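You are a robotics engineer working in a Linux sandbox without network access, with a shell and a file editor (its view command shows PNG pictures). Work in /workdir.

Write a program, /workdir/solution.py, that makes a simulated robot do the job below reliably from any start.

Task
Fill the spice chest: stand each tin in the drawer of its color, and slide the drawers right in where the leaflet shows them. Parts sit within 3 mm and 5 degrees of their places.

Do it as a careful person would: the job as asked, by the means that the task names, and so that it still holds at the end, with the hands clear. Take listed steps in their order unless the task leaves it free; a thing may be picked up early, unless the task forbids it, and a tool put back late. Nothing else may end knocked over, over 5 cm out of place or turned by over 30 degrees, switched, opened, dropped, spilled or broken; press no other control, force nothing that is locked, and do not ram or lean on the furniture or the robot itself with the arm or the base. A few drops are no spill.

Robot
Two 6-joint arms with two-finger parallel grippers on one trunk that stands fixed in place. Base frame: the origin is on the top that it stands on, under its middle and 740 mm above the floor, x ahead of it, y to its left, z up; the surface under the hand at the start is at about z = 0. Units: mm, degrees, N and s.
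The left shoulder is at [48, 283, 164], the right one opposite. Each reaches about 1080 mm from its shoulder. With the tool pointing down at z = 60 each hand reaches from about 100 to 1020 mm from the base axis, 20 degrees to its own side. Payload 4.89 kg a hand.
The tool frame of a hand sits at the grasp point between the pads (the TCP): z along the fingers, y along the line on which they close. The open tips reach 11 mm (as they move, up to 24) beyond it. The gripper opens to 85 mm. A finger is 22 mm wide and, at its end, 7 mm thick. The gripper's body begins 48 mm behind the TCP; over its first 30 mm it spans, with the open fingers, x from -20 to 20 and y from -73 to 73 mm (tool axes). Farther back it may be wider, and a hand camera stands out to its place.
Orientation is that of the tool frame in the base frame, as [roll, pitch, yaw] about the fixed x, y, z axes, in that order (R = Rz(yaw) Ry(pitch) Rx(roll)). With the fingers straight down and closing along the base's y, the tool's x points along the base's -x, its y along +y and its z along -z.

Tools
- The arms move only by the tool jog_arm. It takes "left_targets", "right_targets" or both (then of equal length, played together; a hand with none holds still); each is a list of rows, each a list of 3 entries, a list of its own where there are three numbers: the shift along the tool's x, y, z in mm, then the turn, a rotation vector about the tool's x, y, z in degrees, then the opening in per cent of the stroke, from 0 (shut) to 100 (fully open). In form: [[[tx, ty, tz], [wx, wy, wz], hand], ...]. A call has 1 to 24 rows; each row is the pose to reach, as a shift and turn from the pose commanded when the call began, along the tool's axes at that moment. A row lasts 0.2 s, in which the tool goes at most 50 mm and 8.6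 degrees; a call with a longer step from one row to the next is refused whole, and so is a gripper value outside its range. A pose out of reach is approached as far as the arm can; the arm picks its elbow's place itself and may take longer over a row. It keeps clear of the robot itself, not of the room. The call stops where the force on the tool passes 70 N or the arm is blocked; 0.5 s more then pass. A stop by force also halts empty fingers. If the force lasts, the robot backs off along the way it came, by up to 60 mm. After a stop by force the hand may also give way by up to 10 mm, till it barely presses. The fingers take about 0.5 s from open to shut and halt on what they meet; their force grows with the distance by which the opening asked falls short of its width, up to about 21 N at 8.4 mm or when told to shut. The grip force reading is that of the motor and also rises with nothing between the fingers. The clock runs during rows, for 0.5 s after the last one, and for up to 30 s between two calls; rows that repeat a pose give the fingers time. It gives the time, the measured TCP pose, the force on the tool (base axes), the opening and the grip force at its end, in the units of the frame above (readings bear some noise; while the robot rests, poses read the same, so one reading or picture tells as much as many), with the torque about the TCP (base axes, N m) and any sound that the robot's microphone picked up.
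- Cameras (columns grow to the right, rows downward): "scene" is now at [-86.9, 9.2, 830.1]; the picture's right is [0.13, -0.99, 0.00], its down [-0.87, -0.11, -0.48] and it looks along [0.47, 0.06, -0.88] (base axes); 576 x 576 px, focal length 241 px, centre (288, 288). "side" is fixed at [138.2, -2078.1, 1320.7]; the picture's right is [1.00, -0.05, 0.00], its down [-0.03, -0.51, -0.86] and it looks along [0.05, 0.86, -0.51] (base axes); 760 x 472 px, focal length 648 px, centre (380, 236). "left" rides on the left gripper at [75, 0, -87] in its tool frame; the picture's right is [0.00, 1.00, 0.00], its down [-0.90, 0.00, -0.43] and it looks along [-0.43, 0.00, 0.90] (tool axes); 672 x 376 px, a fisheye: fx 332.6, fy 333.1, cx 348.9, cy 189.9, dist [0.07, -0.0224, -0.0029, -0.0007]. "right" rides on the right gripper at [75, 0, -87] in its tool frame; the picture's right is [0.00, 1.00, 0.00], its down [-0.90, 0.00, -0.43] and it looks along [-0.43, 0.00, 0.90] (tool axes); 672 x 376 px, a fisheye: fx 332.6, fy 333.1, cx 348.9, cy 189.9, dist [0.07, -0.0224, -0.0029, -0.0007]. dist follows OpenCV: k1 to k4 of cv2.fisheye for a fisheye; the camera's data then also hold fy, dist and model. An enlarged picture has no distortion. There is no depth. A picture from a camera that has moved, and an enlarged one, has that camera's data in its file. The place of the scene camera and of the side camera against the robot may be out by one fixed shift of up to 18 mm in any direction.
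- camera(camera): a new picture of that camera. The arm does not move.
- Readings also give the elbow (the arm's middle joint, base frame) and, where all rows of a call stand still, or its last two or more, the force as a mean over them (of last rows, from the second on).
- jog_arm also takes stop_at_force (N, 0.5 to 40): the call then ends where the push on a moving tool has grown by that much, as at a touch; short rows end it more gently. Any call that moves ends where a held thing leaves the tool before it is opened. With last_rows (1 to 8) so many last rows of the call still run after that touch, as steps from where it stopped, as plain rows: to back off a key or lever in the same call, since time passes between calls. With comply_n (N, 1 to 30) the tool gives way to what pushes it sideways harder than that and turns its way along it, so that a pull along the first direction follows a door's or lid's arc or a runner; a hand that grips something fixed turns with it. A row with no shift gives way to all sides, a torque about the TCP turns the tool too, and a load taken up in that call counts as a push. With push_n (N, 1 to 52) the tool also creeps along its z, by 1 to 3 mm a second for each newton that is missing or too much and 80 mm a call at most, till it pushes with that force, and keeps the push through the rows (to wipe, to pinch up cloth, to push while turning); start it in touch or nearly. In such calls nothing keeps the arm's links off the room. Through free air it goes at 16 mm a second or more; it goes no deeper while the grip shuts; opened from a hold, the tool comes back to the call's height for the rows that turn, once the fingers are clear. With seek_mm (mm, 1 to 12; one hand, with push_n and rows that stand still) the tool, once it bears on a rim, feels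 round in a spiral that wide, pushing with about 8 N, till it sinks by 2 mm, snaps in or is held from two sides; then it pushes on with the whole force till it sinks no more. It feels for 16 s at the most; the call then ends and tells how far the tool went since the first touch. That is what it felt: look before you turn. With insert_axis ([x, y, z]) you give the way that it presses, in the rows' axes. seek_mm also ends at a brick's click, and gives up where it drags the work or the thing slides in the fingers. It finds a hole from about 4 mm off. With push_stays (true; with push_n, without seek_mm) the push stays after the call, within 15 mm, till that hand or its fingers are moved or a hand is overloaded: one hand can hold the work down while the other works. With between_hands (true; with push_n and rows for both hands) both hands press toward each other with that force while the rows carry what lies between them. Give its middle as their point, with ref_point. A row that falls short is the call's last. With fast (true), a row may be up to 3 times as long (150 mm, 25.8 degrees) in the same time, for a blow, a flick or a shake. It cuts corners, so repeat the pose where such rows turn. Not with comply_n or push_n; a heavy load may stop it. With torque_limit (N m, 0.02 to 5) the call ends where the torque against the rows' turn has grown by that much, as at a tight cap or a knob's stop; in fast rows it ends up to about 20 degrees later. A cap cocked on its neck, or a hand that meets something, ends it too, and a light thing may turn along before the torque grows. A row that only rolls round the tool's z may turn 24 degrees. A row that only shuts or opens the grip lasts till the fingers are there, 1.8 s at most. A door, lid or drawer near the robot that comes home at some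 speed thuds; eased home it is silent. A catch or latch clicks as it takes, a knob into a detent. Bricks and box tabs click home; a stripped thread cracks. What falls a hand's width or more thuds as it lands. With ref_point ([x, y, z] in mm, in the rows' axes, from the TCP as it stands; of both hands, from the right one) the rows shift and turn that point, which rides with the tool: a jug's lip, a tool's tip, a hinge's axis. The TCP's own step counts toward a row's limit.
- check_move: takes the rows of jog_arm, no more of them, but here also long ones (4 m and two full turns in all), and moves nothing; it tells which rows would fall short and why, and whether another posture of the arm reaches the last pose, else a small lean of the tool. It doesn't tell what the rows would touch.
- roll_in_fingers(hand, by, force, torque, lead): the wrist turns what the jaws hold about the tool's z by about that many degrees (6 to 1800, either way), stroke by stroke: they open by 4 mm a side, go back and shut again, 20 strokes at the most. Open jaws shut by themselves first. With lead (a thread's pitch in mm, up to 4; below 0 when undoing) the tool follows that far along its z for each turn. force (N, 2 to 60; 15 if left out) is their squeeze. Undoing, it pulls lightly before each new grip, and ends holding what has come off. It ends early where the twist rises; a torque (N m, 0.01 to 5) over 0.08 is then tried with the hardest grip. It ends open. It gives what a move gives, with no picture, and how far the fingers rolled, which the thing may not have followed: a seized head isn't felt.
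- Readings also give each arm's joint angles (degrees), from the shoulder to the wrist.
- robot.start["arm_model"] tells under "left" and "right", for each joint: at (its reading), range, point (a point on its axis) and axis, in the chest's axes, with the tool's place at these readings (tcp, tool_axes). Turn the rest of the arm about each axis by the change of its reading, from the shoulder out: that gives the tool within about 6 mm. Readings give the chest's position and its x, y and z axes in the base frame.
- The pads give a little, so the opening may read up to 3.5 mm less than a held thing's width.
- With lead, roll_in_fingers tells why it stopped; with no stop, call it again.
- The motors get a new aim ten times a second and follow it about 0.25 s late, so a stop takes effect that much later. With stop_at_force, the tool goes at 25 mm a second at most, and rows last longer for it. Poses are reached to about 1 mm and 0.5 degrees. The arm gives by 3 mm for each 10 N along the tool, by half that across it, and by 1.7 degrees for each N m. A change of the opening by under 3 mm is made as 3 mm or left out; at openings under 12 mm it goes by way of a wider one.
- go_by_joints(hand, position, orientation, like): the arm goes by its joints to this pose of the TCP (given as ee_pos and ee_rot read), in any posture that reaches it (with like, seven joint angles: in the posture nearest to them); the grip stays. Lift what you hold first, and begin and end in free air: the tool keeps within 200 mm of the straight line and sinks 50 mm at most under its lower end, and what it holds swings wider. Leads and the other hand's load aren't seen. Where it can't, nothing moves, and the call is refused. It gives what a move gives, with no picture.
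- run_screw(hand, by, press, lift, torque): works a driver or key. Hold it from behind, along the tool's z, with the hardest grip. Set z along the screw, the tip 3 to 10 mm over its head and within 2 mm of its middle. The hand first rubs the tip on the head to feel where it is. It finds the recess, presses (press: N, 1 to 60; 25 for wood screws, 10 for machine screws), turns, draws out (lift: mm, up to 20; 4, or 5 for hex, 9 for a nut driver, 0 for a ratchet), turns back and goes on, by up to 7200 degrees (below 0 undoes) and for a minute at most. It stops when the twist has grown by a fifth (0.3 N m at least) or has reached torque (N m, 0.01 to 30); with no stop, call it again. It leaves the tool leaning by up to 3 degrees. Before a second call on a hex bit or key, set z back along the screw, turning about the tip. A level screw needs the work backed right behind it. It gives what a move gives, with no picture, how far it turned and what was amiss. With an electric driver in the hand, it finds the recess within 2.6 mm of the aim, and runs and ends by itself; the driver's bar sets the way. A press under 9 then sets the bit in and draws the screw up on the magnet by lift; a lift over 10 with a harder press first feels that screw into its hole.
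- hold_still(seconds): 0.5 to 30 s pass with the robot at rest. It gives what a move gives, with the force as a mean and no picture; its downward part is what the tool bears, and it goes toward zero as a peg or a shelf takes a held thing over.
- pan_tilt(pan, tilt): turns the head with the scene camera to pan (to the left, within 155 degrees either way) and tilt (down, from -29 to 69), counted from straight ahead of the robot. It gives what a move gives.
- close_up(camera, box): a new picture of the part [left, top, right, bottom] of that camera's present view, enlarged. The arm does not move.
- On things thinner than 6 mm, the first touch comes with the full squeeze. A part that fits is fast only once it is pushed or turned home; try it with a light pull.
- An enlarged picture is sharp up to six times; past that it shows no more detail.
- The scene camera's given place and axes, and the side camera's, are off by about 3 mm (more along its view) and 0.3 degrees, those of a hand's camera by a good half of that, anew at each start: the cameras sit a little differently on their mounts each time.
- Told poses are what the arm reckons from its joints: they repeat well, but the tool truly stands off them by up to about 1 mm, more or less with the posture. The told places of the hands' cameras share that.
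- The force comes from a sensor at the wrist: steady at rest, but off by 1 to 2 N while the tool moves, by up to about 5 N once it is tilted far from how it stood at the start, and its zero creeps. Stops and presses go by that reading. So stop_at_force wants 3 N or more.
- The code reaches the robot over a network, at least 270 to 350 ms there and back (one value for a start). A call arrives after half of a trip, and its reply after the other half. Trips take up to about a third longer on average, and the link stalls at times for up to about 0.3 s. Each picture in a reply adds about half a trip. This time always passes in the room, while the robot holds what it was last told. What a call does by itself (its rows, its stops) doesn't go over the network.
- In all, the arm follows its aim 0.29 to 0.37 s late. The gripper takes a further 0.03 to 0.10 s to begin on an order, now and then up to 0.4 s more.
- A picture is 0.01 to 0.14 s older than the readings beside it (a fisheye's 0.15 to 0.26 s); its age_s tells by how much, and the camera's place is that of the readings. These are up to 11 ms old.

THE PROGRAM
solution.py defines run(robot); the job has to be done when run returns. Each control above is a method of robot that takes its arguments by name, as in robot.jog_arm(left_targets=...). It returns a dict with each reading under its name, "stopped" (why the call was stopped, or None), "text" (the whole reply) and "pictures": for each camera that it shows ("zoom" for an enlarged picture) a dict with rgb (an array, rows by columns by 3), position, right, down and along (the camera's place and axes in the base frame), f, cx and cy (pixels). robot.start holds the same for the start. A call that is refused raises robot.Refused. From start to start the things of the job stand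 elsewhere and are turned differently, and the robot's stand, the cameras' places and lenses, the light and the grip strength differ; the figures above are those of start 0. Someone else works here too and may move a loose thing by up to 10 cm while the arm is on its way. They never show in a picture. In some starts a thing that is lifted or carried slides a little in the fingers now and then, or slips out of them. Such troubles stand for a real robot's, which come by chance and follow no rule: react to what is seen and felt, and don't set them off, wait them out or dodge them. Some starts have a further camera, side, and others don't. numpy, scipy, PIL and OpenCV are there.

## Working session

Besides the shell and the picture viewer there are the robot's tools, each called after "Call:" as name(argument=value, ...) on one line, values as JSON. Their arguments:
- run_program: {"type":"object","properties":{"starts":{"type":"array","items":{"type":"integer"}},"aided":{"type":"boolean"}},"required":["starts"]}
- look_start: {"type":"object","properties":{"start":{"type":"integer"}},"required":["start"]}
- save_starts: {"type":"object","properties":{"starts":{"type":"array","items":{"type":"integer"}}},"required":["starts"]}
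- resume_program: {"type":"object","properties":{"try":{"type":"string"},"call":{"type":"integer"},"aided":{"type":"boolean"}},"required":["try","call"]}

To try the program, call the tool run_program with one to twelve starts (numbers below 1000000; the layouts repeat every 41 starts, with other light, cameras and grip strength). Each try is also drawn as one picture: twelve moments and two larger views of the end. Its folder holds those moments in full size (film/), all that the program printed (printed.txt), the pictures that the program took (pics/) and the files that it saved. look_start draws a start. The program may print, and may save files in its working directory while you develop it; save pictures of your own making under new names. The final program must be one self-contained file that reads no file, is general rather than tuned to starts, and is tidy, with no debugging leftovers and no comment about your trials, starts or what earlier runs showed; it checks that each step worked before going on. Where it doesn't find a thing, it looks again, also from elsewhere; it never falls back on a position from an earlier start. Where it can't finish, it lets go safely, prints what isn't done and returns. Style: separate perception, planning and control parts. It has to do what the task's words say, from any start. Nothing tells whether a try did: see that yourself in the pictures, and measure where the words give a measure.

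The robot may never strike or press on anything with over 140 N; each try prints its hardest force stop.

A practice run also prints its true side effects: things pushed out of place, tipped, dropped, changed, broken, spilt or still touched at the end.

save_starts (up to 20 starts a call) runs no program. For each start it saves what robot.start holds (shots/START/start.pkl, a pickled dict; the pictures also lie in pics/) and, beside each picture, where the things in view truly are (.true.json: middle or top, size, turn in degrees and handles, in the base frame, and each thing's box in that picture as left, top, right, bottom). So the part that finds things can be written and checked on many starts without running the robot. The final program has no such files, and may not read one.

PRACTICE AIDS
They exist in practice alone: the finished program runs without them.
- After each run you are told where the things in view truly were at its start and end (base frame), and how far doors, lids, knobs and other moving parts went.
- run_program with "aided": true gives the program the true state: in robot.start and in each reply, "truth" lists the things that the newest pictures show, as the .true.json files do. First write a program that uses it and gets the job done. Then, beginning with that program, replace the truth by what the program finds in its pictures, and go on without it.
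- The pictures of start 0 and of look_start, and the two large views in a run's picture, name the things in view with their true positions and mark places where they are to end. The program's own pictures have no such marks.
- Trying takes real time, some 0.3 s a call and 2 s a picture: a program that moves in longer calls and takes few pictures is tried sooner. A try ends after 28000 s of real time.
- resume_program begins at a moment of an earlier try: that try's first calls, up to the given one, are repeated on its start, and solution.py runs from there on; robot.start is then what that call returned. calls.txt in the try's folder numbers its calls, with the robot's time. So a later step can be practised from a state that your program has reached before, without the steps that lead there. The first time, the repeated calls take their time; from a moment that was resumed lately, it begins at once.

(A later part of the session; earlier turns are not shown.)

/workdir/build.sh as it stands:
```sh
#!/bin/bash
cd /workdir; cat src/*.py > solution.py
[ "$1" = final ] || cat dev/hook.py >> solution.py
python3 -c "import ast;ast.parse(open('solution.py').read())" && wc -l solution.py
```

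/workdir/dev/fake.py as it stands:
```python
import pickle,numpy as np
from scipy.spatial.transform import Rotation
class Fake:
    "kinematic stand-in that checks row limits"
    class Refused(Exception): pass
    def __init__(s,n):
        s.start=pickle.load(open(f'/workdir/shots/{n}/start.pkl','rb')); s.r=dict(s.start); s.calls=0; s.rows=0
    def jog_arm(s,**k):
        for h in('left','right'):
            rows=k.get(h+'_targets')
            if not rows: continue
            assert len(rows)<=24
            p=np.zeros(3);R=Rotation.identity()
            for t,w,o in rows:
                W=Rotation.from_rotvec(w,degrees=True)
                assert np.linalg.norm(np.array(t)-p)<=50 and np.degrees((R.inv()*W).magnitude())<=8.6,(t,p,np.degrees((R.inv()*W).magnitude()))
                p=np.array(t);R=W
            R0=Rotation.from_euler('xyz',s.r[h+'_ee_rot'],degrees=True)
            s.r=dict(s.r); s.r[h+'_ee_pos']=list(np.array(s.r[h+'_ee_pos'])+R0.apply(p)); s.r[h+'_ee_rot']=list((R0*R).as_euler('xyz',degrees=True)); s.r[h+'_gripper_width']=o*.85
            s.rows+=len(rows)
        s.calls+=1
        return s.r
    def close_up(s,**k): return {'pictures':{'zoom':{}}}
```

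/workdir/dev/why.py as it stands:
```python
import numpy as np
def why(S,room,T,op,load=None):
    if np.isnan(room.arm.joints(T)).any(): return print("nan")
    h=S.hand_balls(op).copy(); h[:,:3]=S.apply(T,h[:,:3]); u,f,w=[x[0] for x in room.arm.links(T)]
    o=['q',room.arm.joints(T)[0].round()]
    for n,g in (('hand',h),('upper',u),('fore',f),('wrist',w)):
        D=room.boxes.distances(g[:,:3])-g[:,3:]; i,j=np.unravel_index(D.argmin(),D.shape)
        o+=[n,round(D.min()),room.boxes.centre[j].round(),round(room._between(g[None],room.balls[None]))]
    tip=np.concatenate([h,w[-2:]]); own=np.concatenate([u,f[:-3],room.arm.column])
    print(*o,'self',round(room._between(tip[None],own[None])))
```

View /tmp/o.png

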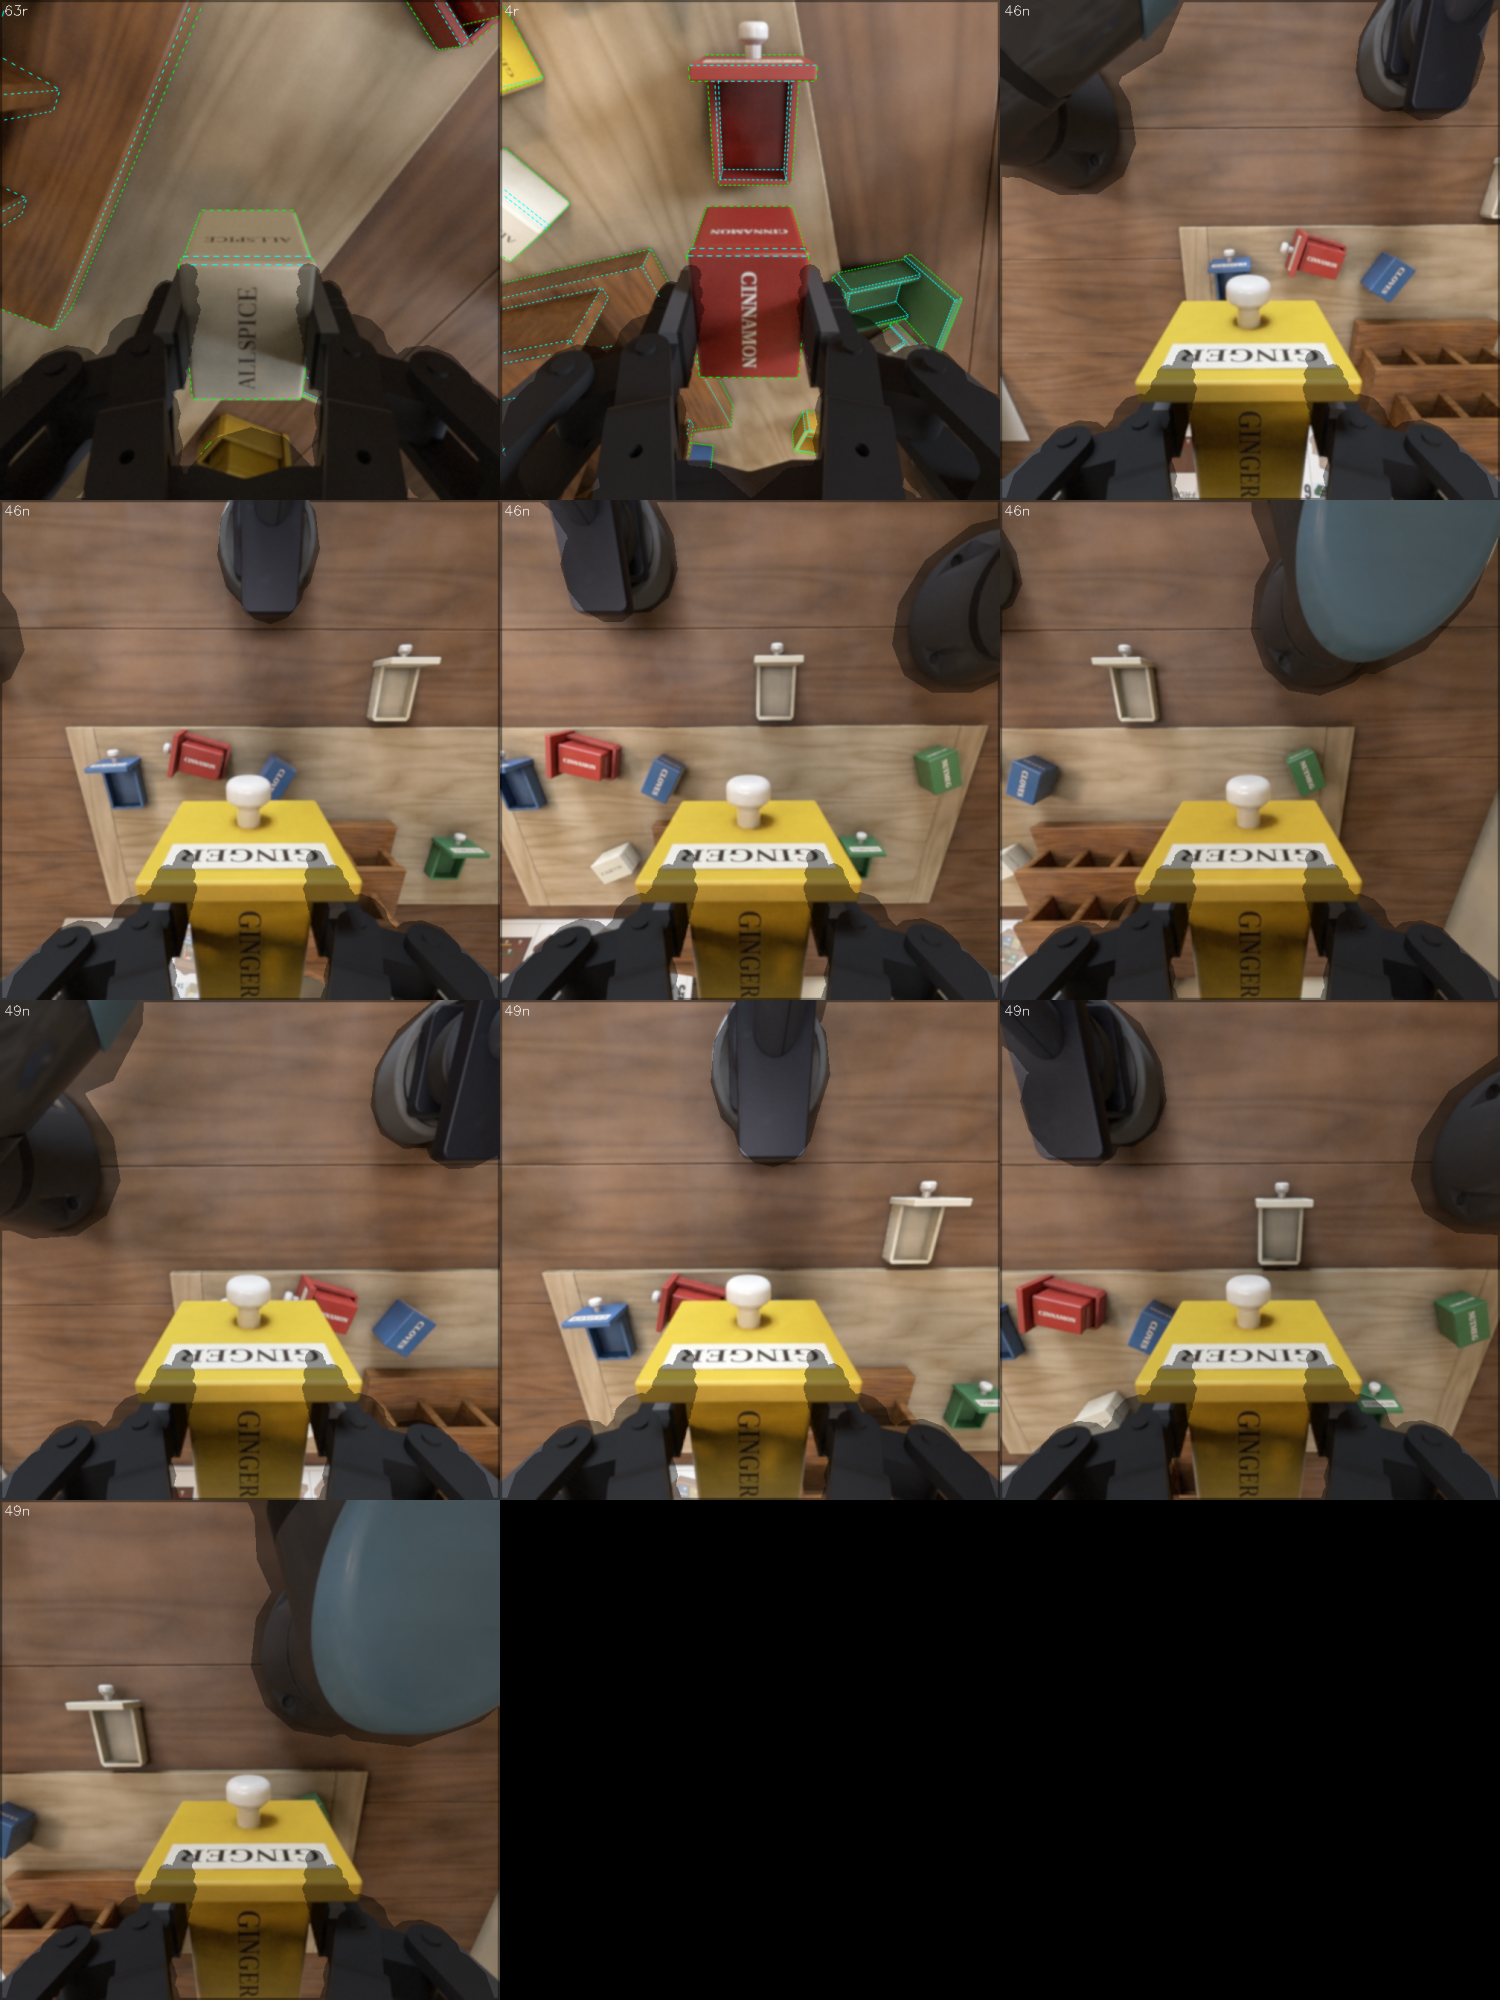

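```bash
cd /workdir; ./build.sh; python3 dev/sim.py 0 19
```

```text
2131 solution.py
0 OK 6 s calls 241 pics 68 stage:bdL stage:gdL stage:cdR
19 OK 4 s calls 219 pics 63 stage:gdR stage:cdR
```

Call:
run_program(starts=[19], aided=true)

```text
start 19: the program ran to its end; ended at 1956 s after 1040 calls; force stops 0; side effects: none; picture: runs/011_start19/film.png
truly, at the start (base frame, mm): red spice drawer middle [225.0, -93.0, 43.0], turned -15.0 degrees; cinnamon tin middle [344.0, 412.0, 36.0], turned -4.0 degrees; yellow spice drawer middle [229.0, 288.0, 43.0], turned -117.0 degrees; ginger tin middle [369.0, -160.0, 36.0], turned -90.0 degrees; blue spice drawer middle [261.0, -206.0, 43.0], turned -87.0 degrees; cloves tin middle [416.0, 300.0, 36.0], turned -115.0 degrees; green spice drawer middle [153.0, 86.0, 35.0], turned -103.0 degrees; nutmeg tin middle [246.0, 409.0, 36.0], turned -66.0 degrees; cream spice drawer middle [158.0, 172.0, 36.0], turned -79.0 degrees; allspice tin middle [400.0, -81.0, 36.0], turned -157.0 degrees; spice chest leaflet middle [650.0, -174.0, 133.0], turned -90.0 degrees; spice chest middle [409.0, 100.0, 107.0], turned -90.0 degrees; birch pastry board middle [349.0, 100.0, 7.0], turned -90.0 degrees
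truly, at the end (base frame, mm): red spice drawer middle [143.0, 159.0, 29.0], turned -91.0 degrees; cinnamon tin middle [150.0, 157.0, 26.0], turned -89.0 degrees; yellow spice drawer middle [135.0, 305.0, 29.0], turned -82.0 degrees; ginger tin middle [147.0, 308.0, 26.0], turned -83.0 degrees; blue spice drawer middle [262.0, -195.0, 43.0], turned -89.0 degrees; cloves tin middle [272.0, -195.0, 40.0], turned -89.0 degrees; green spice drawer middle [430.0, 91.0, 134.0], turned -80.0 degrees; nutmeg tin middle [438.0, 92.0, 131.0], turned -80.0 degrees; cream spice drawer middle [441.0, 30.0, 134.0], turned -80.0 degrees; allspice tin middle [451.0, 32.0, 131.0], turned -81.0 degrees; spice chest middle [414.0, 57.0, 107.0], turned -80.0 degrees; birch pastry board middle [349.0, 100.0, 7.0], turned -90.0 degrees; spice chest leaflet middle [650.0, -174.0, 133.0], turned -90.0 degrees
down
red: the red drawer met something on its way down
red: the red drawer met something on its way down
red: the red drawer met something on its way down
red: the red drawer met something on its way down
red: the red drawer met something on its way down
red: the red drawer met something on its way down
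red: the red drawer met something on its way down
red: the red drawer met something on its way down
red: the red drawer met something on its way down
red: the red drawer met something on its way down
red: the red drawer met something on its way down
red: the red drawer met something on its way down
red: the red drawer met something on its way down
red: the red drawer met something on its way down
red: the red drawer met something on its way down
the red drawer met something on its way down
yellow: the fingers met something on their way down to the yellow drawer
yellow: the fingers met something on their way down to the yellow drawer
yellow: the fingers met something on their way down to the yellow drawer
yellow: the fingers met something on their way down to the yellow drawer
yellow: the fingers met something on their way down to the yellow drawer
yellow: the fingers met something on their way down to the yellow drawer
yellow: the fingers met something on their way down to the yellow drawer
yellow: the fingers met something on their way down to the yellow drawer
yellow: the fingers met something on their way down to the yellow drawer
yellow: the fingers met something on their way down to the yellow drawer
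yellow: the fingers met something on their way down to the yellow drawer
yellow: the fingers met something on their way down to the yellow drawer
yellow: the fingers met something on their way down to the yellow drawer
yellow: the fingers met something on their way down to the yellow drawer
yellow: the fingers met something on their way down to the yellow drawer
blue: the blue drawer did not go in
blue: the blue drawer did not go in
blue: the blue drawer did not go in
blue: the blue drawer did not go in
blue: the blue drawer did not go in
blue: the blue drawer did not go in
blue: the blue drawer did not go in
blue: the blue drawer did not go in
blue: the blue drawer did not go in
blue: the blue drawer did not go in
blue: the blue drawer did not go in
blue: the blue drawer did not go in
blue: the blue drawer did not go in
blue: the blue drawer did not go in
blue: the blue drawer did not go in
blue: the blue drawer did not go in
Not done: red, yellow, blue.
```

```bash
cd /workdir; cat > lg.sh <<'E'
#!/bin/bash
# lg.sh run from to  (call numbers)
f=$(ls -d /workdir/runs/$1* | head -1)/log.txt
awk -F'[][|]' -v a=$2 -v b=$3 '$2>=a && $2<=b' $f | sed "s/{'stop_at_force': \([0-9.]*\)}/f\1/; s/STOP stopped in row \([0-9]*\).*/STOP\1/; s/  */ /g; s/, /,/g" | cut -c1-150
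E
chmod +x lg.sh; ./lg.sh 011 20 70
```

```text
[20|51] jog r 17 [442.7,402.2,59.8] err [0.5,0.4,-0.5] 0.2 op 56.1 F [-0.5,0.9,1.2] f6 
[21|52] jog r 2 [442.8,402.2,60.4] err [0.1,0.0,0.6] 0.4 op 38.1 F [-0.8,1.5,2.5] 
[22|54] jog r 6 [441.8,401.6,135.4] err [-0.4,-0.2,-0.9] 0.2 op 38.1 F [-0.1,1.9,0.4] 
[23|60] jog r 23 [235.0,-58.9,165.5] err [0.1,0.3,1.2] 0.5 op 38.1 F [-0.5,1.0,0.6] 
[24|60] LOOK #4 0.1s held=red tin
[24|60] red drawer q0.86 [226.0,-94.0,42.0] d [0.6,1.2,0.0] 0.2 err [0.9,-0.6,-0.5] yaw -0.3 tilt 0.0/0
[24|60] red tin q0.89 [237.0,-52.0,141.0] d [0.2,0.2,-0.2] 0.4 err [0.5,0.5,-0.2] yaw 0.1 tilt 0.8/1
[25|62] jog r 4 [226.6,-91.4,127.6] err [0.1,-0.4,0.4] 0.2 op 38.1 F [-0.2,1.5,0.6] 
[26|65] jog r 9 [226.4,-90.8,91.5] err [-0.1,0.2,-0.7] 0.2 op 38.1 F [-0.1,1.3,1.0] f6 
[27|65] LOOK #5 0.4s held=red tin
[27|65] red tin q0.89 [229.0,-84.0,67.0] d [-0.0,-0.0,-0.1] 0.1 err [1.3,-0.2,-0.1] yaw -0.4 tilt 0.2/0
[28|67] jog r 1 [226.6,-90.7,92.4] err [0.1,0.3,0.2] 0.2 op 38.1 F [0.0,1.5,0.6] 
[29|71] jog r 14 [226.0,-90.9,64.3] err [-0.5,0.1,0.4] 0.4 op 38.1 F [-1.0,0.9,0.7] f5 
[30|72] jog r 2 [225.9,-91.0,64.2] err [-0.1,-0.1,-0.1] 0.1 op 56.1 F [-0.9,0.8,1.0] 
[31|74] jog r 5 [221.5,-109.1,131.8] err [0.2,-0.2,0.1] 0.1 op 56.1 F [-0.5,1.1,0.5] 
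[32|74] LOOK #6 1.1s held=None
[32|74] red drawer q0.93 [226.0,-94.0,42.0] d [-0.0,-0.0,-0.0] 0.1 err [0.9,-0.7,-0.5] yaw -0.4 tilt 0.0/0
[32|74] red tin q0.83 [228.0,-85.0,40.0] d [0.6,-0.9,0.1] 0.5 err [0.3,-0.1,-0.0] yaw -0.4 tilt 0.0/0
[32|74] MOVE red drawer right -> chest w49.8 c0 lean 0
[33|78] jog r 2 [221.5,-109.1,131.7] err [0.0,0.0,-0.1] 0.1 op 84.7 F [-0.2,1.1,0.4] 
[34|81] jog r 12 [347.7,163.7,151.5] err [0.3,0.7,-1.5] 0.3 op 85.1 F [-0.2,0.2,0.4] 
[35|81] LOOK #7 1.2s held=None
[35|81] chest q0.76 [411.0,99.0,107.0] d [0.2,0.0,0.0] 0.3 err [1.6,-0.6,0.0] yaw -0.3 tilt 0.0/0
[36|84] jog r 2 [347.8,163.5,152.3] err [0.1,-0.2,0.8] 0.1 op 68.0 F [-0.3,0.4,0.8] 
[37|88] jog r 12 [226.3,-92.2,108.1] err [-0.0,-0.1,-0.1] 0.4 op 68.0 F [-0.2,0.5,0.4] 
[38|88] LOOK #8 0.1s held=None
[38|88] red drawer q0.86 [226.0,-94.0,42.0] d [-0.3,-0.1,-0.0] 0.1 err [0.6,-0.8,-0.5] yaw -0.5 tilt 0.0/0
[38|88] red tin q0.84 [229.0,-85.0,40.0] d [0.2,-0.0,0.0] 0.1 err [0.5,-0.1,-0.0] yaw -0.5 tilt 0.0/0
[39|90] jog r 2 [226.7,-92.1,97.5] err [0.6,0.2,-0.7] 0.4 op 68.0 F [-0.7,0.9,0.9] 
[40|94] jog r 17 [226.0,-92.6,38.3] err [-0.1,-0.3,0.1] 0.4 op 68.0 F [-0.3,1.0,0.8] f6 
[41|96] jog r 2 [226.0,-92.6,38.5] err [0.0,0.0,0.2] 0.1 op 49.9 F [-0.2,1.1,1.1] 
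[42|98] jog r 6 [225.8,-92.7,113.9] err [-0.3,-0.4,-0.3] 0.4 op 49.9 F [-0.6,0.4,-0.4] 
[43|102] jog r 12 [323.1,163.6,132.0] err [0.9,0.0,-0.3] 0.4 op 49.9 F [-0.6,0.7,-0.4] 
[44|102] LOOK #9 0.1s held=red drawer
[44|102] red drawer q0.97 [321.0,164.0,136.0] d [0.2,-0.1,-0.3] 0.3 err [-0.7,-0.5,-0.1] yaw -0.4 tilt 0.1/0
[45|104] jog r 3 [322.0,163.7,99.5] err [0.0,0.0,-0.2] 0.1 op 49.9 F [0.0,1.1,0.5] 
[46|107] jog r 9 [321.9,163.3,66.9] err [-0.1,-0.4,2.2] 0.1 op 49.9 F [-0.1,0.9,1.7] f6 STOP9
[47|107] LOOK #10 0.1s held=red drawer
[47|107] red drawer q0.98 [321.0,163.0,70.0] d [0.1,0.0,-0.2] 0.0 err [-0.4,-0.9,-0.6] yaw -0.4 tilt 0.1/0
[48|108] jog r 1 [321.9,163.5,66.8] err [0.0,-0.1,1.9] 0.2 op 49.9 F [-1.2,-0.5,5.4] 
[49|112] jog r 13 [341.5,164.8,66.7] err [-6.2,1.3,1.8] 0.2 op 49.9 F [0.9,-0.3,1.4] f5 STOP12
[50|115] jog r 10 [321.6,163.4,100.3] err [-0.4,-0.3,0.6] 0.2 op 49.9 F [-0.3,1.1,-0.3] 
[50|115] PRINT red: the red drawer did not go in
[50|115] MOVE red drawer right -> chest w49.8 c0.0 lean 0
[51|116] jog r 3 [322.1,163.9,132.2] err [0.2,0.3,-0.5] 0.5 op 49.9 F [0.0,1.4,-0.5] 
[52|116] LOOK #11 0.1s held=red drawer
[52|116] red drawer q0.97 [321.0,164.0,136.0] d [-0.0,-0.0,-0.0] 0.0 err [-0.4,-0.3,-0.3] yaw -0.3 tilt 0.5/1
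[53|119] jog r 3 [322.0,164.1,100.1] err [0.1,0.4,0.2] 0.2 op 49.9 F [-0.6,0.6,0.7] 
[54|121] jog r 9 [321.7,163.5,66.8] err [-0.2,-0.2,1.9] 0.3 op 49.9 F [-0.2,0.8,1.8] f6 STOP9
[55|121] LOOK #12 0.1s held=red drawer
[55|121] red drawer q0.98 [320.0,163.0,70.0] d [0.0,0.0,-0.0] 0.0 err [0.4,-0.7,0.3] yaw -0.2 tilt 0.2/0
[56|123] jog r 1 [322.0,163.7,66.8] err [0.1,0.1,1.9] 0.3 op 49.9 F [-0.5,-0.3,6.0] 
[57|126] jog r 13 [335.1,164.2,66.7] err [-12.6,0.7,1.8] 0.2 op 49.9 F [0.9,1.4,2.7] f5 STOP9
[58|128] jog r 9 [321.1,162.9,97.6] err [-0.8,-0.8,-2.3] 0.5 op 49.9 F [0.0,1.0,-0.4] 
[58|128] PRINT red: the red drawer did not go in
[58|128] MOVE red drawer right -> chest w49.8 c0.0 lean 0
[59|130] jog r 3 [322.2,163.6,132.4] err [0.3,-0.0,-0.3] 0.3 op 49.9 F [0.5,1.2,-0.9] 
[60|130] LOOK #13 0.1s held=red drawer
[60|130] red drawer q0.98 [320.0,163.0,136.0] d [-0.0,-0.0,0.0] 0.0 err [-0.6,-0.7,-0.1] yaw -0.3 tilt 0.3/0
[61|132] jog r 3 [321.3,163.8,99.8] err [-0.6,0.1,-0.1] 0.4 op 49.9 F [-0.7,0.6,0.1] 
[62|135] jog r 9 [322.4,163.6,66.9] err [0.5,-0.1,2.0] 0.3 op 49.9 F [0.0,1.1,1.1] f6 STOP9
[63|135] LOOK #14 0.1s held=red drawer
[63|135] red drawer q0.98 [321.0,163.0,70.0] d [0.0,0.0,-0.0] 0.0 err [0.1,-1.0,0.4] yaw -0.3 tilt 0.3/0
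[64|137] jog r 1 [322.4,163.7,66.9] err [0.5,0.1,1.9] 0.2 op 49.9 F [1.6,-0.6,4.9] 
[65|139] jog r 12 [330.4,164.1,66.5] err [-17.3,0.6,1.5] 0.2 op 49.9 F [0.2,0.7,2.9] f5 STOP6
[66|142] jog r 9 [321.5,163.0,97.6] err [-0.4,-0.7,-2.3] 0.5 op 49.9 F [0.2,0.7,-0.9] 
[66|142] PRINT red: the red drawer did not go in
[66|142] MOVE red drawer right -> chest w49.8 c0.0 lean 0
[67|143] jog r 3 [321.9,163.6,133.0] err [0.0,-0.0,0.2] 0.4 op 49.9 F [-0.7,0.7,0.4] 
[68|143] LOOK #15 0.1s held=red drawer
[68|143] red drawer q0.98 [320.0,163.0,137.0] d [-0.0,-0.0,0.0] 0.0 err [-0.7,-0.8,0.1] yaw -0.3 tilt 0.4/0
[69|145] jog r 3 [322.0,163.9,99.0] err [0.1,0.2,-0.9] 0.2 op 49.9 F [-0.4,0.8,0.2] 
[70|148] jog r 9 [321.6,163.4,66.7] err [-0.3,-0.3,1.8] 0.3 op 49.9 F [-0.2,0.8,3.3] f6 
```

```bash
cd /workdir && ls && wc -l src/* && ls runs | tail -5 && ls runs/011_start19 && cat build.sh lg.sh
```

```text
build.sh
dev
lg.sh
pics
runs
shots
solution.py
src
start0
tab.py
   16 src/00_head.py
  139 src/10_geometry.py
  221 src/20_models.py
  335 src/30_views.py
  417 src/35_finding.py
  151 src/40_routes.py
  378 src/50_moves.py
   81 src/60_control.py
  328 src/70_job.py
 2066 total
008_start40
008_start7
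009_start20
010_start19
011_start19
calls.txt
film
film.png
log.txt
pics
printed.txt
solution.py
updates.pkl
#!/bin/bash
cd /workdir; cat src/*.py > solution.py
[ "$1" = final ] || cat dev/hook.py >> solution.py
python3 -c "import ast;ast.parse(open('solution.py').read())" && wc -l solution.py
#!/bin/bash
# lg.sh run from to  (call numbers)
f=$(ls -d /workdir/runs/$1* | head -1)/log.txt
awk -F'[][|]' -v a=$2 -v b=$3 '$2>=a && $2<=b' $f | sed "s/{'stop_at_force': \([0-9.]*\)}/f\1/; s/STOP stopped in row \([0-9]*\).*/STOP\1/; s/  */ /g; s/, /,/g" | cut -c1-150
```

```bash
cd /workdir && cat src/00_head.py src/10_geometry.py src/20_models.py
```

```text
"""Fill the spice chest: each tin into the drawer of its colour, each drawer into its bay.

The file has five parts: geometry, models, perception, planning and control; the job
itself is put together from them at the end. Units are mm, degrees and N. A pose is a
4 x 4 matrix in the robot's base frame.
"""
import copy
import functools
import itertools
from dataclasses import dataclass, field

import cv2
import numpy as np
from numpy.lib.stride_tricks import sliding_window_view
from scipy.spatial.transform import Rotation


# ======================================================================================
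# Geometry
# ======================================================================================

X, Y, Z = np.eye(3)


def unit(v):
    return v / (np.sqrt(dot(v, v))[..., None] + 1e-12)


def dot(a, b):
    return np.einsum("...i,...i->...", a, b)


def turn(vector):
    """Rotation matrix of a rotation vector in degrees."""
    return Rotation.from_rotvec(np.asarray(vector, float), degrees=True).as_matrix()


def turn_vector(rot):
    return Rotation.from_matrix(rot).as_rotvec(degrees=True)


def frame(rot=None, pos=(0, 0, 0)):
    pose = np.eye(4)
    pose[:3, 3] = pos
    if rot is not None:
        pose[:3, :3] = rot
    return pose


def inverse(pose):
    return frame(pose[:3, :3].T, -pose[:3, :3].T @ pose[:3, 3])


def apply(pose, points):
    return np.asarray(points, float) @ pose[:3, :3].T + pose[:3, 3]


def shifted(pose, offset):
    """The pose moved along the base axes."""
    return frame(pose[:3, :3], pose[:3, 3] + offset)


def slid(pose, offset):
    """The pose moved along its own axes."""
    return pose @ frame(pos=offset)


def heading(pose):
    return np.degrees(np.arctan2(pose[1, 0], pose[0, 0]))


def tilt(pose):
    return np.degrees(np.arccos(np.clip(pose[2, 2], -1, 1)))


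def apart(a, b):
    """Distance and angle between two poses."""
    cosine = (np.trace(a[:3, :3].T @ b[:3, :3]) - 1) / 2
    return np.linalg.norm(a[:3, 3] - b[:3, 3]), np.degrees(np.arccos(np.clip(cosine, -1, 1)))


def close(a, b, distance, angle):
    return bool(np.all(np.less(apart(a, b), (distance, angle))))


def least_turn(a, b):
    """The smallest rotation that takes direction a to direction b."""
    axis = np.cross(a, b)
    return turn(unit(axis) * np.degrees(np.arctan2(np.linalg.norm(axis), a @ b)))


def lattice(*axes):
    return np.stack(np.meshgrid(*axes, indexing="ij"), -1).reshape(-1, len(axes)).astype(float)


class Boxes:
    """A set of oriented boxes."""

    def __init__(self, centre, axes, half):
        self.centre, self.axes, self.half = centre, axes, half

    @classmethod
    def spanning(cls, spans):
        """From rows that begin (x0, x1, y0, y1, z0, z1)."""
        ends = np.array([s[:6] for s in spans], float).reshape(-1, 3, 2)
        axes = np.tile(np.eye(3), (len(ends), 1, 1))
        return cls(ends.mean(2), axes, np.abs(ends[..., 1] - ends[..., 0]) / 2)

    @classmethod
    def joined(cls, sets):
        sets = [cls.spanning([])] + list(sets)
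        return cls(*(np.concatenate([getattr(s, name) for s in sets])
                     for name in ("centre", "axes", "half")))

    def at(self, pose):
        return Boxes(apply(pose, self.centre), pose[:3, :3] @ self.axes, self.half)

    def grown(self, margin):
        return Boxes(self.centre, self.axes, self.half + margin)

    def where(self, keep):
        return Boxes(self.centre[keep], self.axes[keep], self.half[keep])

    def _local(self, points):
        """Points in the frame of each box: (points, boxes, 3)."""
        flat = points @ self.axes.transpose(1, 0, 2).reshape(3, -1)
        return flat.reshape(len(points), -1, 3) - np.einsum("bi,bij->bj", self.centre, self.axes)

    def distances(self, points):
        """Signed distance from each point to each box."""
        out = np.abs(self._local(points)) - self.half
        deepest = np.maximum(np.maximum(out[..., 0], out[..., 1]), out[..., 2])
        out = np.maximum(out, 0)
        return np.sqrt(dot(out, out)) + np.minimum(deepest, 0)

    def distance(self, points):
        if not len(self.centre) or not len(points):
            return np.full(len(points), np.inf)
        return self.distances(points).min(1)

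    def sight(self, eye, points):
        """For the rays from the eye through the points: is a box met before the point, or at all?"""
        if not len(self.centre) or not len(points):
            return np.zeros((2, len(points)), bool)
        start = self._local(eye[None])
        way = self._local(points) - start + 1e-9
        a, b = (-self.half - start) / way, (self.half - start) / way
        low, high = np.minimum(a, b), np.maximum(a, b)
        enter = np.maximum(np.maximum(low[..., 0], low[..., 1]), low[..., 2])
        leave = np.minimum(np.minimum(high[..., 0], high[..., 1]), high[..., 2])
        met = (enter < leave) & (leave > 0)
        return (met & (enter < 1)).any(1), met.any(1)


NOTHING = Boxes.spanning([])

# ======================================================================================
# Models: the parts, the leaflet's plan and the robot
# ======================================================================================

class Shape:
    """A rigid thing made of boxes, each given as (x0, x1, y0, y1, z0, z1, edge radius).

    `faces` are flat-sided and give the edges that pictures are matched against; `trim` only
    hides things and takes up room. `hull` is the coarse form that has to be kept clear.
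    """

    def __init__(self, faces, trim=(), hull=None, spacing=3.0):
        self.faces = Boxes.spanning(faces)
        self.trim = Boxes.spanning(trim)
        self.boxes = Boxes.joined([self.faces, self.trim])
        self.hull = Boxes.joined([Boxes.spanning(hull or faces), self.trim])
        self.corners = np.concatenate([c + h * lattice(*[(-1, 1)] * 3)
                                       for c, h in zip(self.hull.centre, self.hull.half)])
        self.low, self.high = self.corners.min(0), self.corners.max(0)
        self.middle = (self.low + self.high) / 2
        self.size = np.linalg.norm(self.high - self.low) / 2
        self.spacing, self.girth = spacing, 1.45 * (self.high - self.low).sum()
        self.skin = np.concatenate([self.corners, self._box_edges(self.hull, 10.0)[0]])
        self._find_edges(np.array([f[6] for f in faces], float), spacing)

    @staticmethod
    def _box_edges(boxes, spacing):
        """Points along all box edges, the two face normals there, and their boxes' numbers."""
        rows = []
        for index, (centre, half) in enumerate(zip(boxes.centre, boxes.half)):
            for axis, sign_a, sign_b in itertools.product(range(3), (-1, 1), (-1, 1)):
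                along, a, b = np.roll(np.eye(3), -axis, 0) * [[1], [sign_a], [sign_b]]
                count = max(1, round(2 * half[axis] / spacing))
                for share in (np.arange(count) + 0.5) / count * 2 - 1:
                    rows.append([*(centre + (a + b + share * along) * half), *a, *b, index])
        rows = np.array(rows)
        return rows[:, :3], rows[:, 3:6], rows[:, 6:9], rows[:, 9].astype(int)

    def _find_edges(self, radii, spacing):
        """Keeps the box edges that are edges of the whole thing, outer or inner."""
        points, a, b, index = self._box_edges(self.faces, spacing)

        def filled(direction):
            return self.boxes.distance(points + 0.2 * direction) < 0

        past_a, past_b, past_both = filled(a - b), filled(b - a), filled(a + b)
        outer = ~(past_a | past_b | past_both)
        inner = past_both & (past_a ^ past_b)
        a = np.where((inner & past_a)[:, None], -a, a)
        b = np.where((inner & past_b)[:, None], -b, b)
        keep = outer | inner
        self.radius = (radii[index] * outer)[keep]
        self.normal_a, self.normal_b, self.outer = a[keep], b[keep], outer[keep]
        self.spine = points[keep] - self.radius[:, None] * (self.normal_a + self.normal_b)
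        self.tangent = np.cross(self.normal_a, self.normal_b)


# All parts have z up and x along the way that the drawers slide in. A tin's origin is the
# middle of its foot, a drawer's the middle of the lower back edge of its front plate, and the
# chest's lies under the middle of the front of its plinth.
TIN_LENGTH, TIN_WIDTH, TIN_HEIGHT = 54.0, 38.0, 44.0
TIN = Shape([(-26.7, 26.7, -18.7, 18.7, 0, 38.4, 2.0), (-27, 27, -19, 19, 38.4, 44, 1.5)],
            hull=[(-27, 27, -19, 19, 0, 44)])

TRAY_LENGTH, TRAY_WIDTH, TRAY_HEIGHT = 65.8, 49.8, 21.8
PLATE_THICKNESS, PLATE_SIZE = 6.8, 57.0
KNOB_REACH, KNOB_HEIGHT = 23.0, 22.0
TIN_SEAT, TIN_PLAY = frame(pos=(31, 0, 4)), np.array([3.5, 1.5, 0])
_PLATE = (-6.8, 0, -28.5, 28.5, 0, 57, 1.0)
_TRAY = [(0, 61.8, 20.9, 24.9, 0, 21.8, 0.4), (0, 61.8, -24.9, -20.9, 0, 21.8, 0.4),
         (61.8, 65.8, -22.2, 22.2, 0, 21.8, 0.4), (0, 61.8, -20.9, 20.9, 0, 4, 0)]
_KNOB = [(-23, -15, -7, 7, 15, 29), (-15, -6.8, -4, 4, 18, 26)]
_TRAY_CORNERS = [(61.8, 63.8, -24.3, 24.3, 0, 21.8)]
DRAWER = Shape([_PLATE] + _TRAY, _KNOB + _TRAY_CORNERS,
               hull=[_PLATE, (0, 65.8, -24.9, 24.9, 0, 21.8)])
FULL_DRAWER = Shape([_PLATE, *_TRAY, (4, 58, -19, 19, 4, 48, 1.5)], _KNOB + _TRAY_CORNERS,
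                    hull=[_PLATE, (0, 65.8, -24.9, 24.9, 0, 21.8), (2, 60, -20, 20, 4, 48)])

BAY_PITCH, POST_WIDTH, BAY_HEIGHT = 63.7, 11.6, 53.8


def _tier(front, floor, bays):
    """The posts and the back wall of one row of bays."""
    middles, half, top = (np.arange(bays + 1) - bays / 2) * BAY_PITCH, POST_WIDTH / 2, floor + BAY_HEIGHT
    return ([(front, 156, y - half, y + half, floor, top, 1.0) for y in middles]
            + [(front + 72, 156, middles[0] + half, middles[-1] - half, floor, top, 0)])


CHEST = Shape([(0, 156, -112, 112, 0, 24, 1.0), (37.6, 156, -104, 104, 77.8, 87.8, 1.0),
               (78, 156, -72, 72, 141.6, 151.3, 1.0)] + _tier(40, 24, 3) + _tier(80, 87.8, 2),
              trim=[(146, 156, -70, 70, 151.3, 166), (146, 156, -40, 40, 166, 186)], spacing=4.0)
BAYS = {"lower left": (40, BAY_PITCH, 24), "lower middle": (40, 0, 24),
        "lower right": (40, -BAY_PITCH, 24),
        "upper left": (80, BAY_PITCH / 2, 87.8), "upper right": (80, -BAY_PITCH / 2, 87.8)}

# The leaflet's steps in their order.
LEAFLET = {"red": "lower left", "yellow": "lower middle", "blue": "lower right",
           "green": "upper left", "cream": "upper right"}

BOARD_THICKNESS = 14.0
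BOARD = Shape([(-160, 160, -380, 380, 0, BOARD_THICKNESS, 0.5)], spacing=12.0)

FULL_OPENING, FINGER_WIDTH = 85.0, 22.0


# The two finger pads of a fully open hand, in the tool frame.
PADS = Shape([(-x, x, side * y0, side * y1, z0, z1, 0.1) for side in (-1, 1)
              for x, y0, y1, z0, z1 in ((11, 42.4, 44, -26.3, 7.5), (11.3, 44, 49, -26.3, 7.1),
                                        (6, 42.4, 49, 7.5, 11))], spacing=1.5)


def tip_reach(opening):
    """How far the fingertips reach beyond the tool point; they swing forward as they close."""
    return np.sqrt(57.15 ** 2 - (opening / 2 - 5) ** 2) - 32.3


def string_of_balls(a, b, radius, count):
    """Balls (x, y, z, radius) in a row from a to b; a and b may be arrays of points."""
    centres = np.moveaxis(np.linspace(a, b, count), 0, -2)
    return np.concatenate([centres, np.full(centres.shape[:-1] + (1,), radius)], -1)


@functools.cache
def hand_balls(opening):
    """The gripper with its camera as balls in the tool frame."""
    y, tip = opening / 2, tip_reach(opening)
    crank = (49 + 0.12 * opening, -63 - 0.28 * opening)
    finger = [string_of_balls((x, y + 3.3, tip - 3), (x, y + 3.3, tip - 35), 3.4, 7)
              for x in (-8, 0, 8)]
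    for side in (-1, 1):
        finger += [string_of_balls((5 * side, y + 9.5, tip - 10), (5 * side, y + 9.5, tip - 40), 3.6, 5),
                   string_of_balls((6 * side, y + 10, tip - 47), (6 * side, y + 24, tip - 51), 8.5, 2),
                   string_of_balls((6 * side, y + 25, tip - 60), (6 * side, crank[0] + 4, crank[1]), 8.5, 3),
                   string_of_balls((13 * side, y + 7.5, tip - 44.5), (13 * side, 13, -77), 6.7, 7)]
    finger = np.concatenate(finger)
    rim = [(26 * np.cos(a), 26 * np.sin(a), -114, 13) for a in np.arange(8) * np.pi / 4]
    return np.concatenate([
        finger, finger * (1, -1, 1, 1), rim,
        string_of_balls((0, -14, -68), (0, 14, -68), 20, 2),
        string_of_balls((0, -24, -88), (0, 24, -88), 20, 3),
        string_of_balls((0, 0, -138), (0, 0, -213), 41, 4),
        string_of_balls((-43, -9, -94), (-43, 9, -94), 14, 2),
        string_of_balls((-43, -9, -112), (-43, 9, -112), 14, 2),
        [(52, 0, -117, 11), (81, 0, -100, 21)]])


class Arm:
    """Kinematics and bulk of one arm; `side` is 1 for the left one and -1 for the right one."""

    UPPER, FORE, SHOULDER_OFFSET, WRIST_OFFSET, WRIST, TOOL = 425., 392., 138., 134., 100., 242.
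    LOW = np.array([-165, -90, 14, -60, 25, -170])
    HIGH = np.array([165, 105, 159, 265, 155, 170])

    def __init__(self, name, side):
        self.name, self.side = name, side
        self.base = np.array([60, 420 * side, 164.0])
        self.column = np.concatenate([
            string_of_balls(self.base - 120 * Z, self.base + 10 * Z, 63, 5),
            [(*self.base[:2], 0, 79)]])

    def _solve(self, poses):
        s, tool_x, tool_z = self.side, poses[:, :3, 0], poses[:, :3, 2]
        centre = poses[:, :3, 3] - self.TOOL * tool_z - self.base
        with np.errstate(invalid="ignore"):
            swing = (np.arctan2(centre[:, 1], centre[:, 0])
                     + s * np.arcsin(self.WRIST_OFFSET / np.hypot(centre[:, 0], centre[:, 1])))
            out = np.stack([np.cos(swing), np.sin(swing), 0 * swing], -1)
            left = np.cross(Z, out)
            link = unit(np.cross(tool_z, left))
            wrist = centre - self.WRIST * link
            u, v = dot(wrist, out), wrist[:, 2]
            elbow = np.arccos((u * u + v * v - self.UPPER ** 2 - self.FORE ** 2)
                              / (2 * self.UPPER * self.FORE))
        lift = np.arctan2(u, v) - np.arctan2(self.FORE * np.sin(elbow),
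                                             self.UPPER + self.FORE * np.cos(elbow))
        joints = np.degrees([-s * swing, lift, elbow,
                             lift + elbow + np.arctan2(link[:, 2], dot(link, out)),
                             np.arccos(np.clip(-s * dot(tool_z, left), -1, 1)),
                             s * np.arctan2(dot(tool_x, np.cross(tool_z, link)), -dot(tool_x, link))])
        knee = self.UPPER * (np.sin(lift)[:, None] * out + np.cos(lift)[:, None] * Z)
        return joints.T, -s * left, self.base + knee, self.base + wrist, self.base + centre

    def joints(self, poses):
        return self._solve(np.reshape(poses, (-1, 4, 4)))[0]

    def reaches(self, poses):
        joints = self.joints(poses)
        return ((joints > self.LOW) & (joints < self.HIGH)).all(1)

    def links(self, poses):
        """Balls for the shoulder with the upper arm, for the forearm and for the wrist."""
        _, inward, knee, wrist, centre = self._solve(np.reshape(poses, (-1, 4, 4)))
        offset = self.SHOULDER_OFFSET * inward
        upper = [string_of_balls(self.base + 0.4 * offset, self.base + 1.05 * offset, 64, 3),
                 string_of_balls(self.base + offset, knee + offset, 53, 10)]
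        fore = [string_of_balls(knee + offset, knee, 62, 3),
                string_of_balls(knee, wrist - 0.92 * offset, 46, 9)]
        hand = [string_of_balls(wrist - offset, wrist + 0.1 * offset, 45, 4),
                string_of_balls(wrist, centre, 45, 3)]
        return [np.concatenate(part, 1) for part in (upper, fore, hand)]

    def balls(self, pose, opening):
        """The whole arm in one posture."""
        hand = hand_balls(round(opening)).copy()
        hand[:, :3] = apply(pose, hand[:, :3])
        return np.concatenate([self.column, hand] + [part[0] for part in self.links(pose)])


ARMS = {"left": Arm("left", 1), "right": Arm("right", -1)}

# The mast between the arms, with the head camera on top, and its foot.
MAST = np.concatenate([string_of_balls((0, 0, 100), (-170, 0, 780), 24, 22),
                       [(-110, 0, 850, 80), (0, 0, 15, 50), (45, 0, 90, 30)]])
MAST_FOOT = Boxes.spanning([(-50, 50, -50, 50, 0, 85), (-120, 76, -29, 29, 80, 104)])


def pointing_down(x, y, z, yaw=0.0):
    """Tool pose with the fingers straight down; at yaw 0 the camera is on the robot's side."""
    return frame(turn(yaw * Z) @ np.diag([-1.0, 1, -1]), (x, y, z))
```

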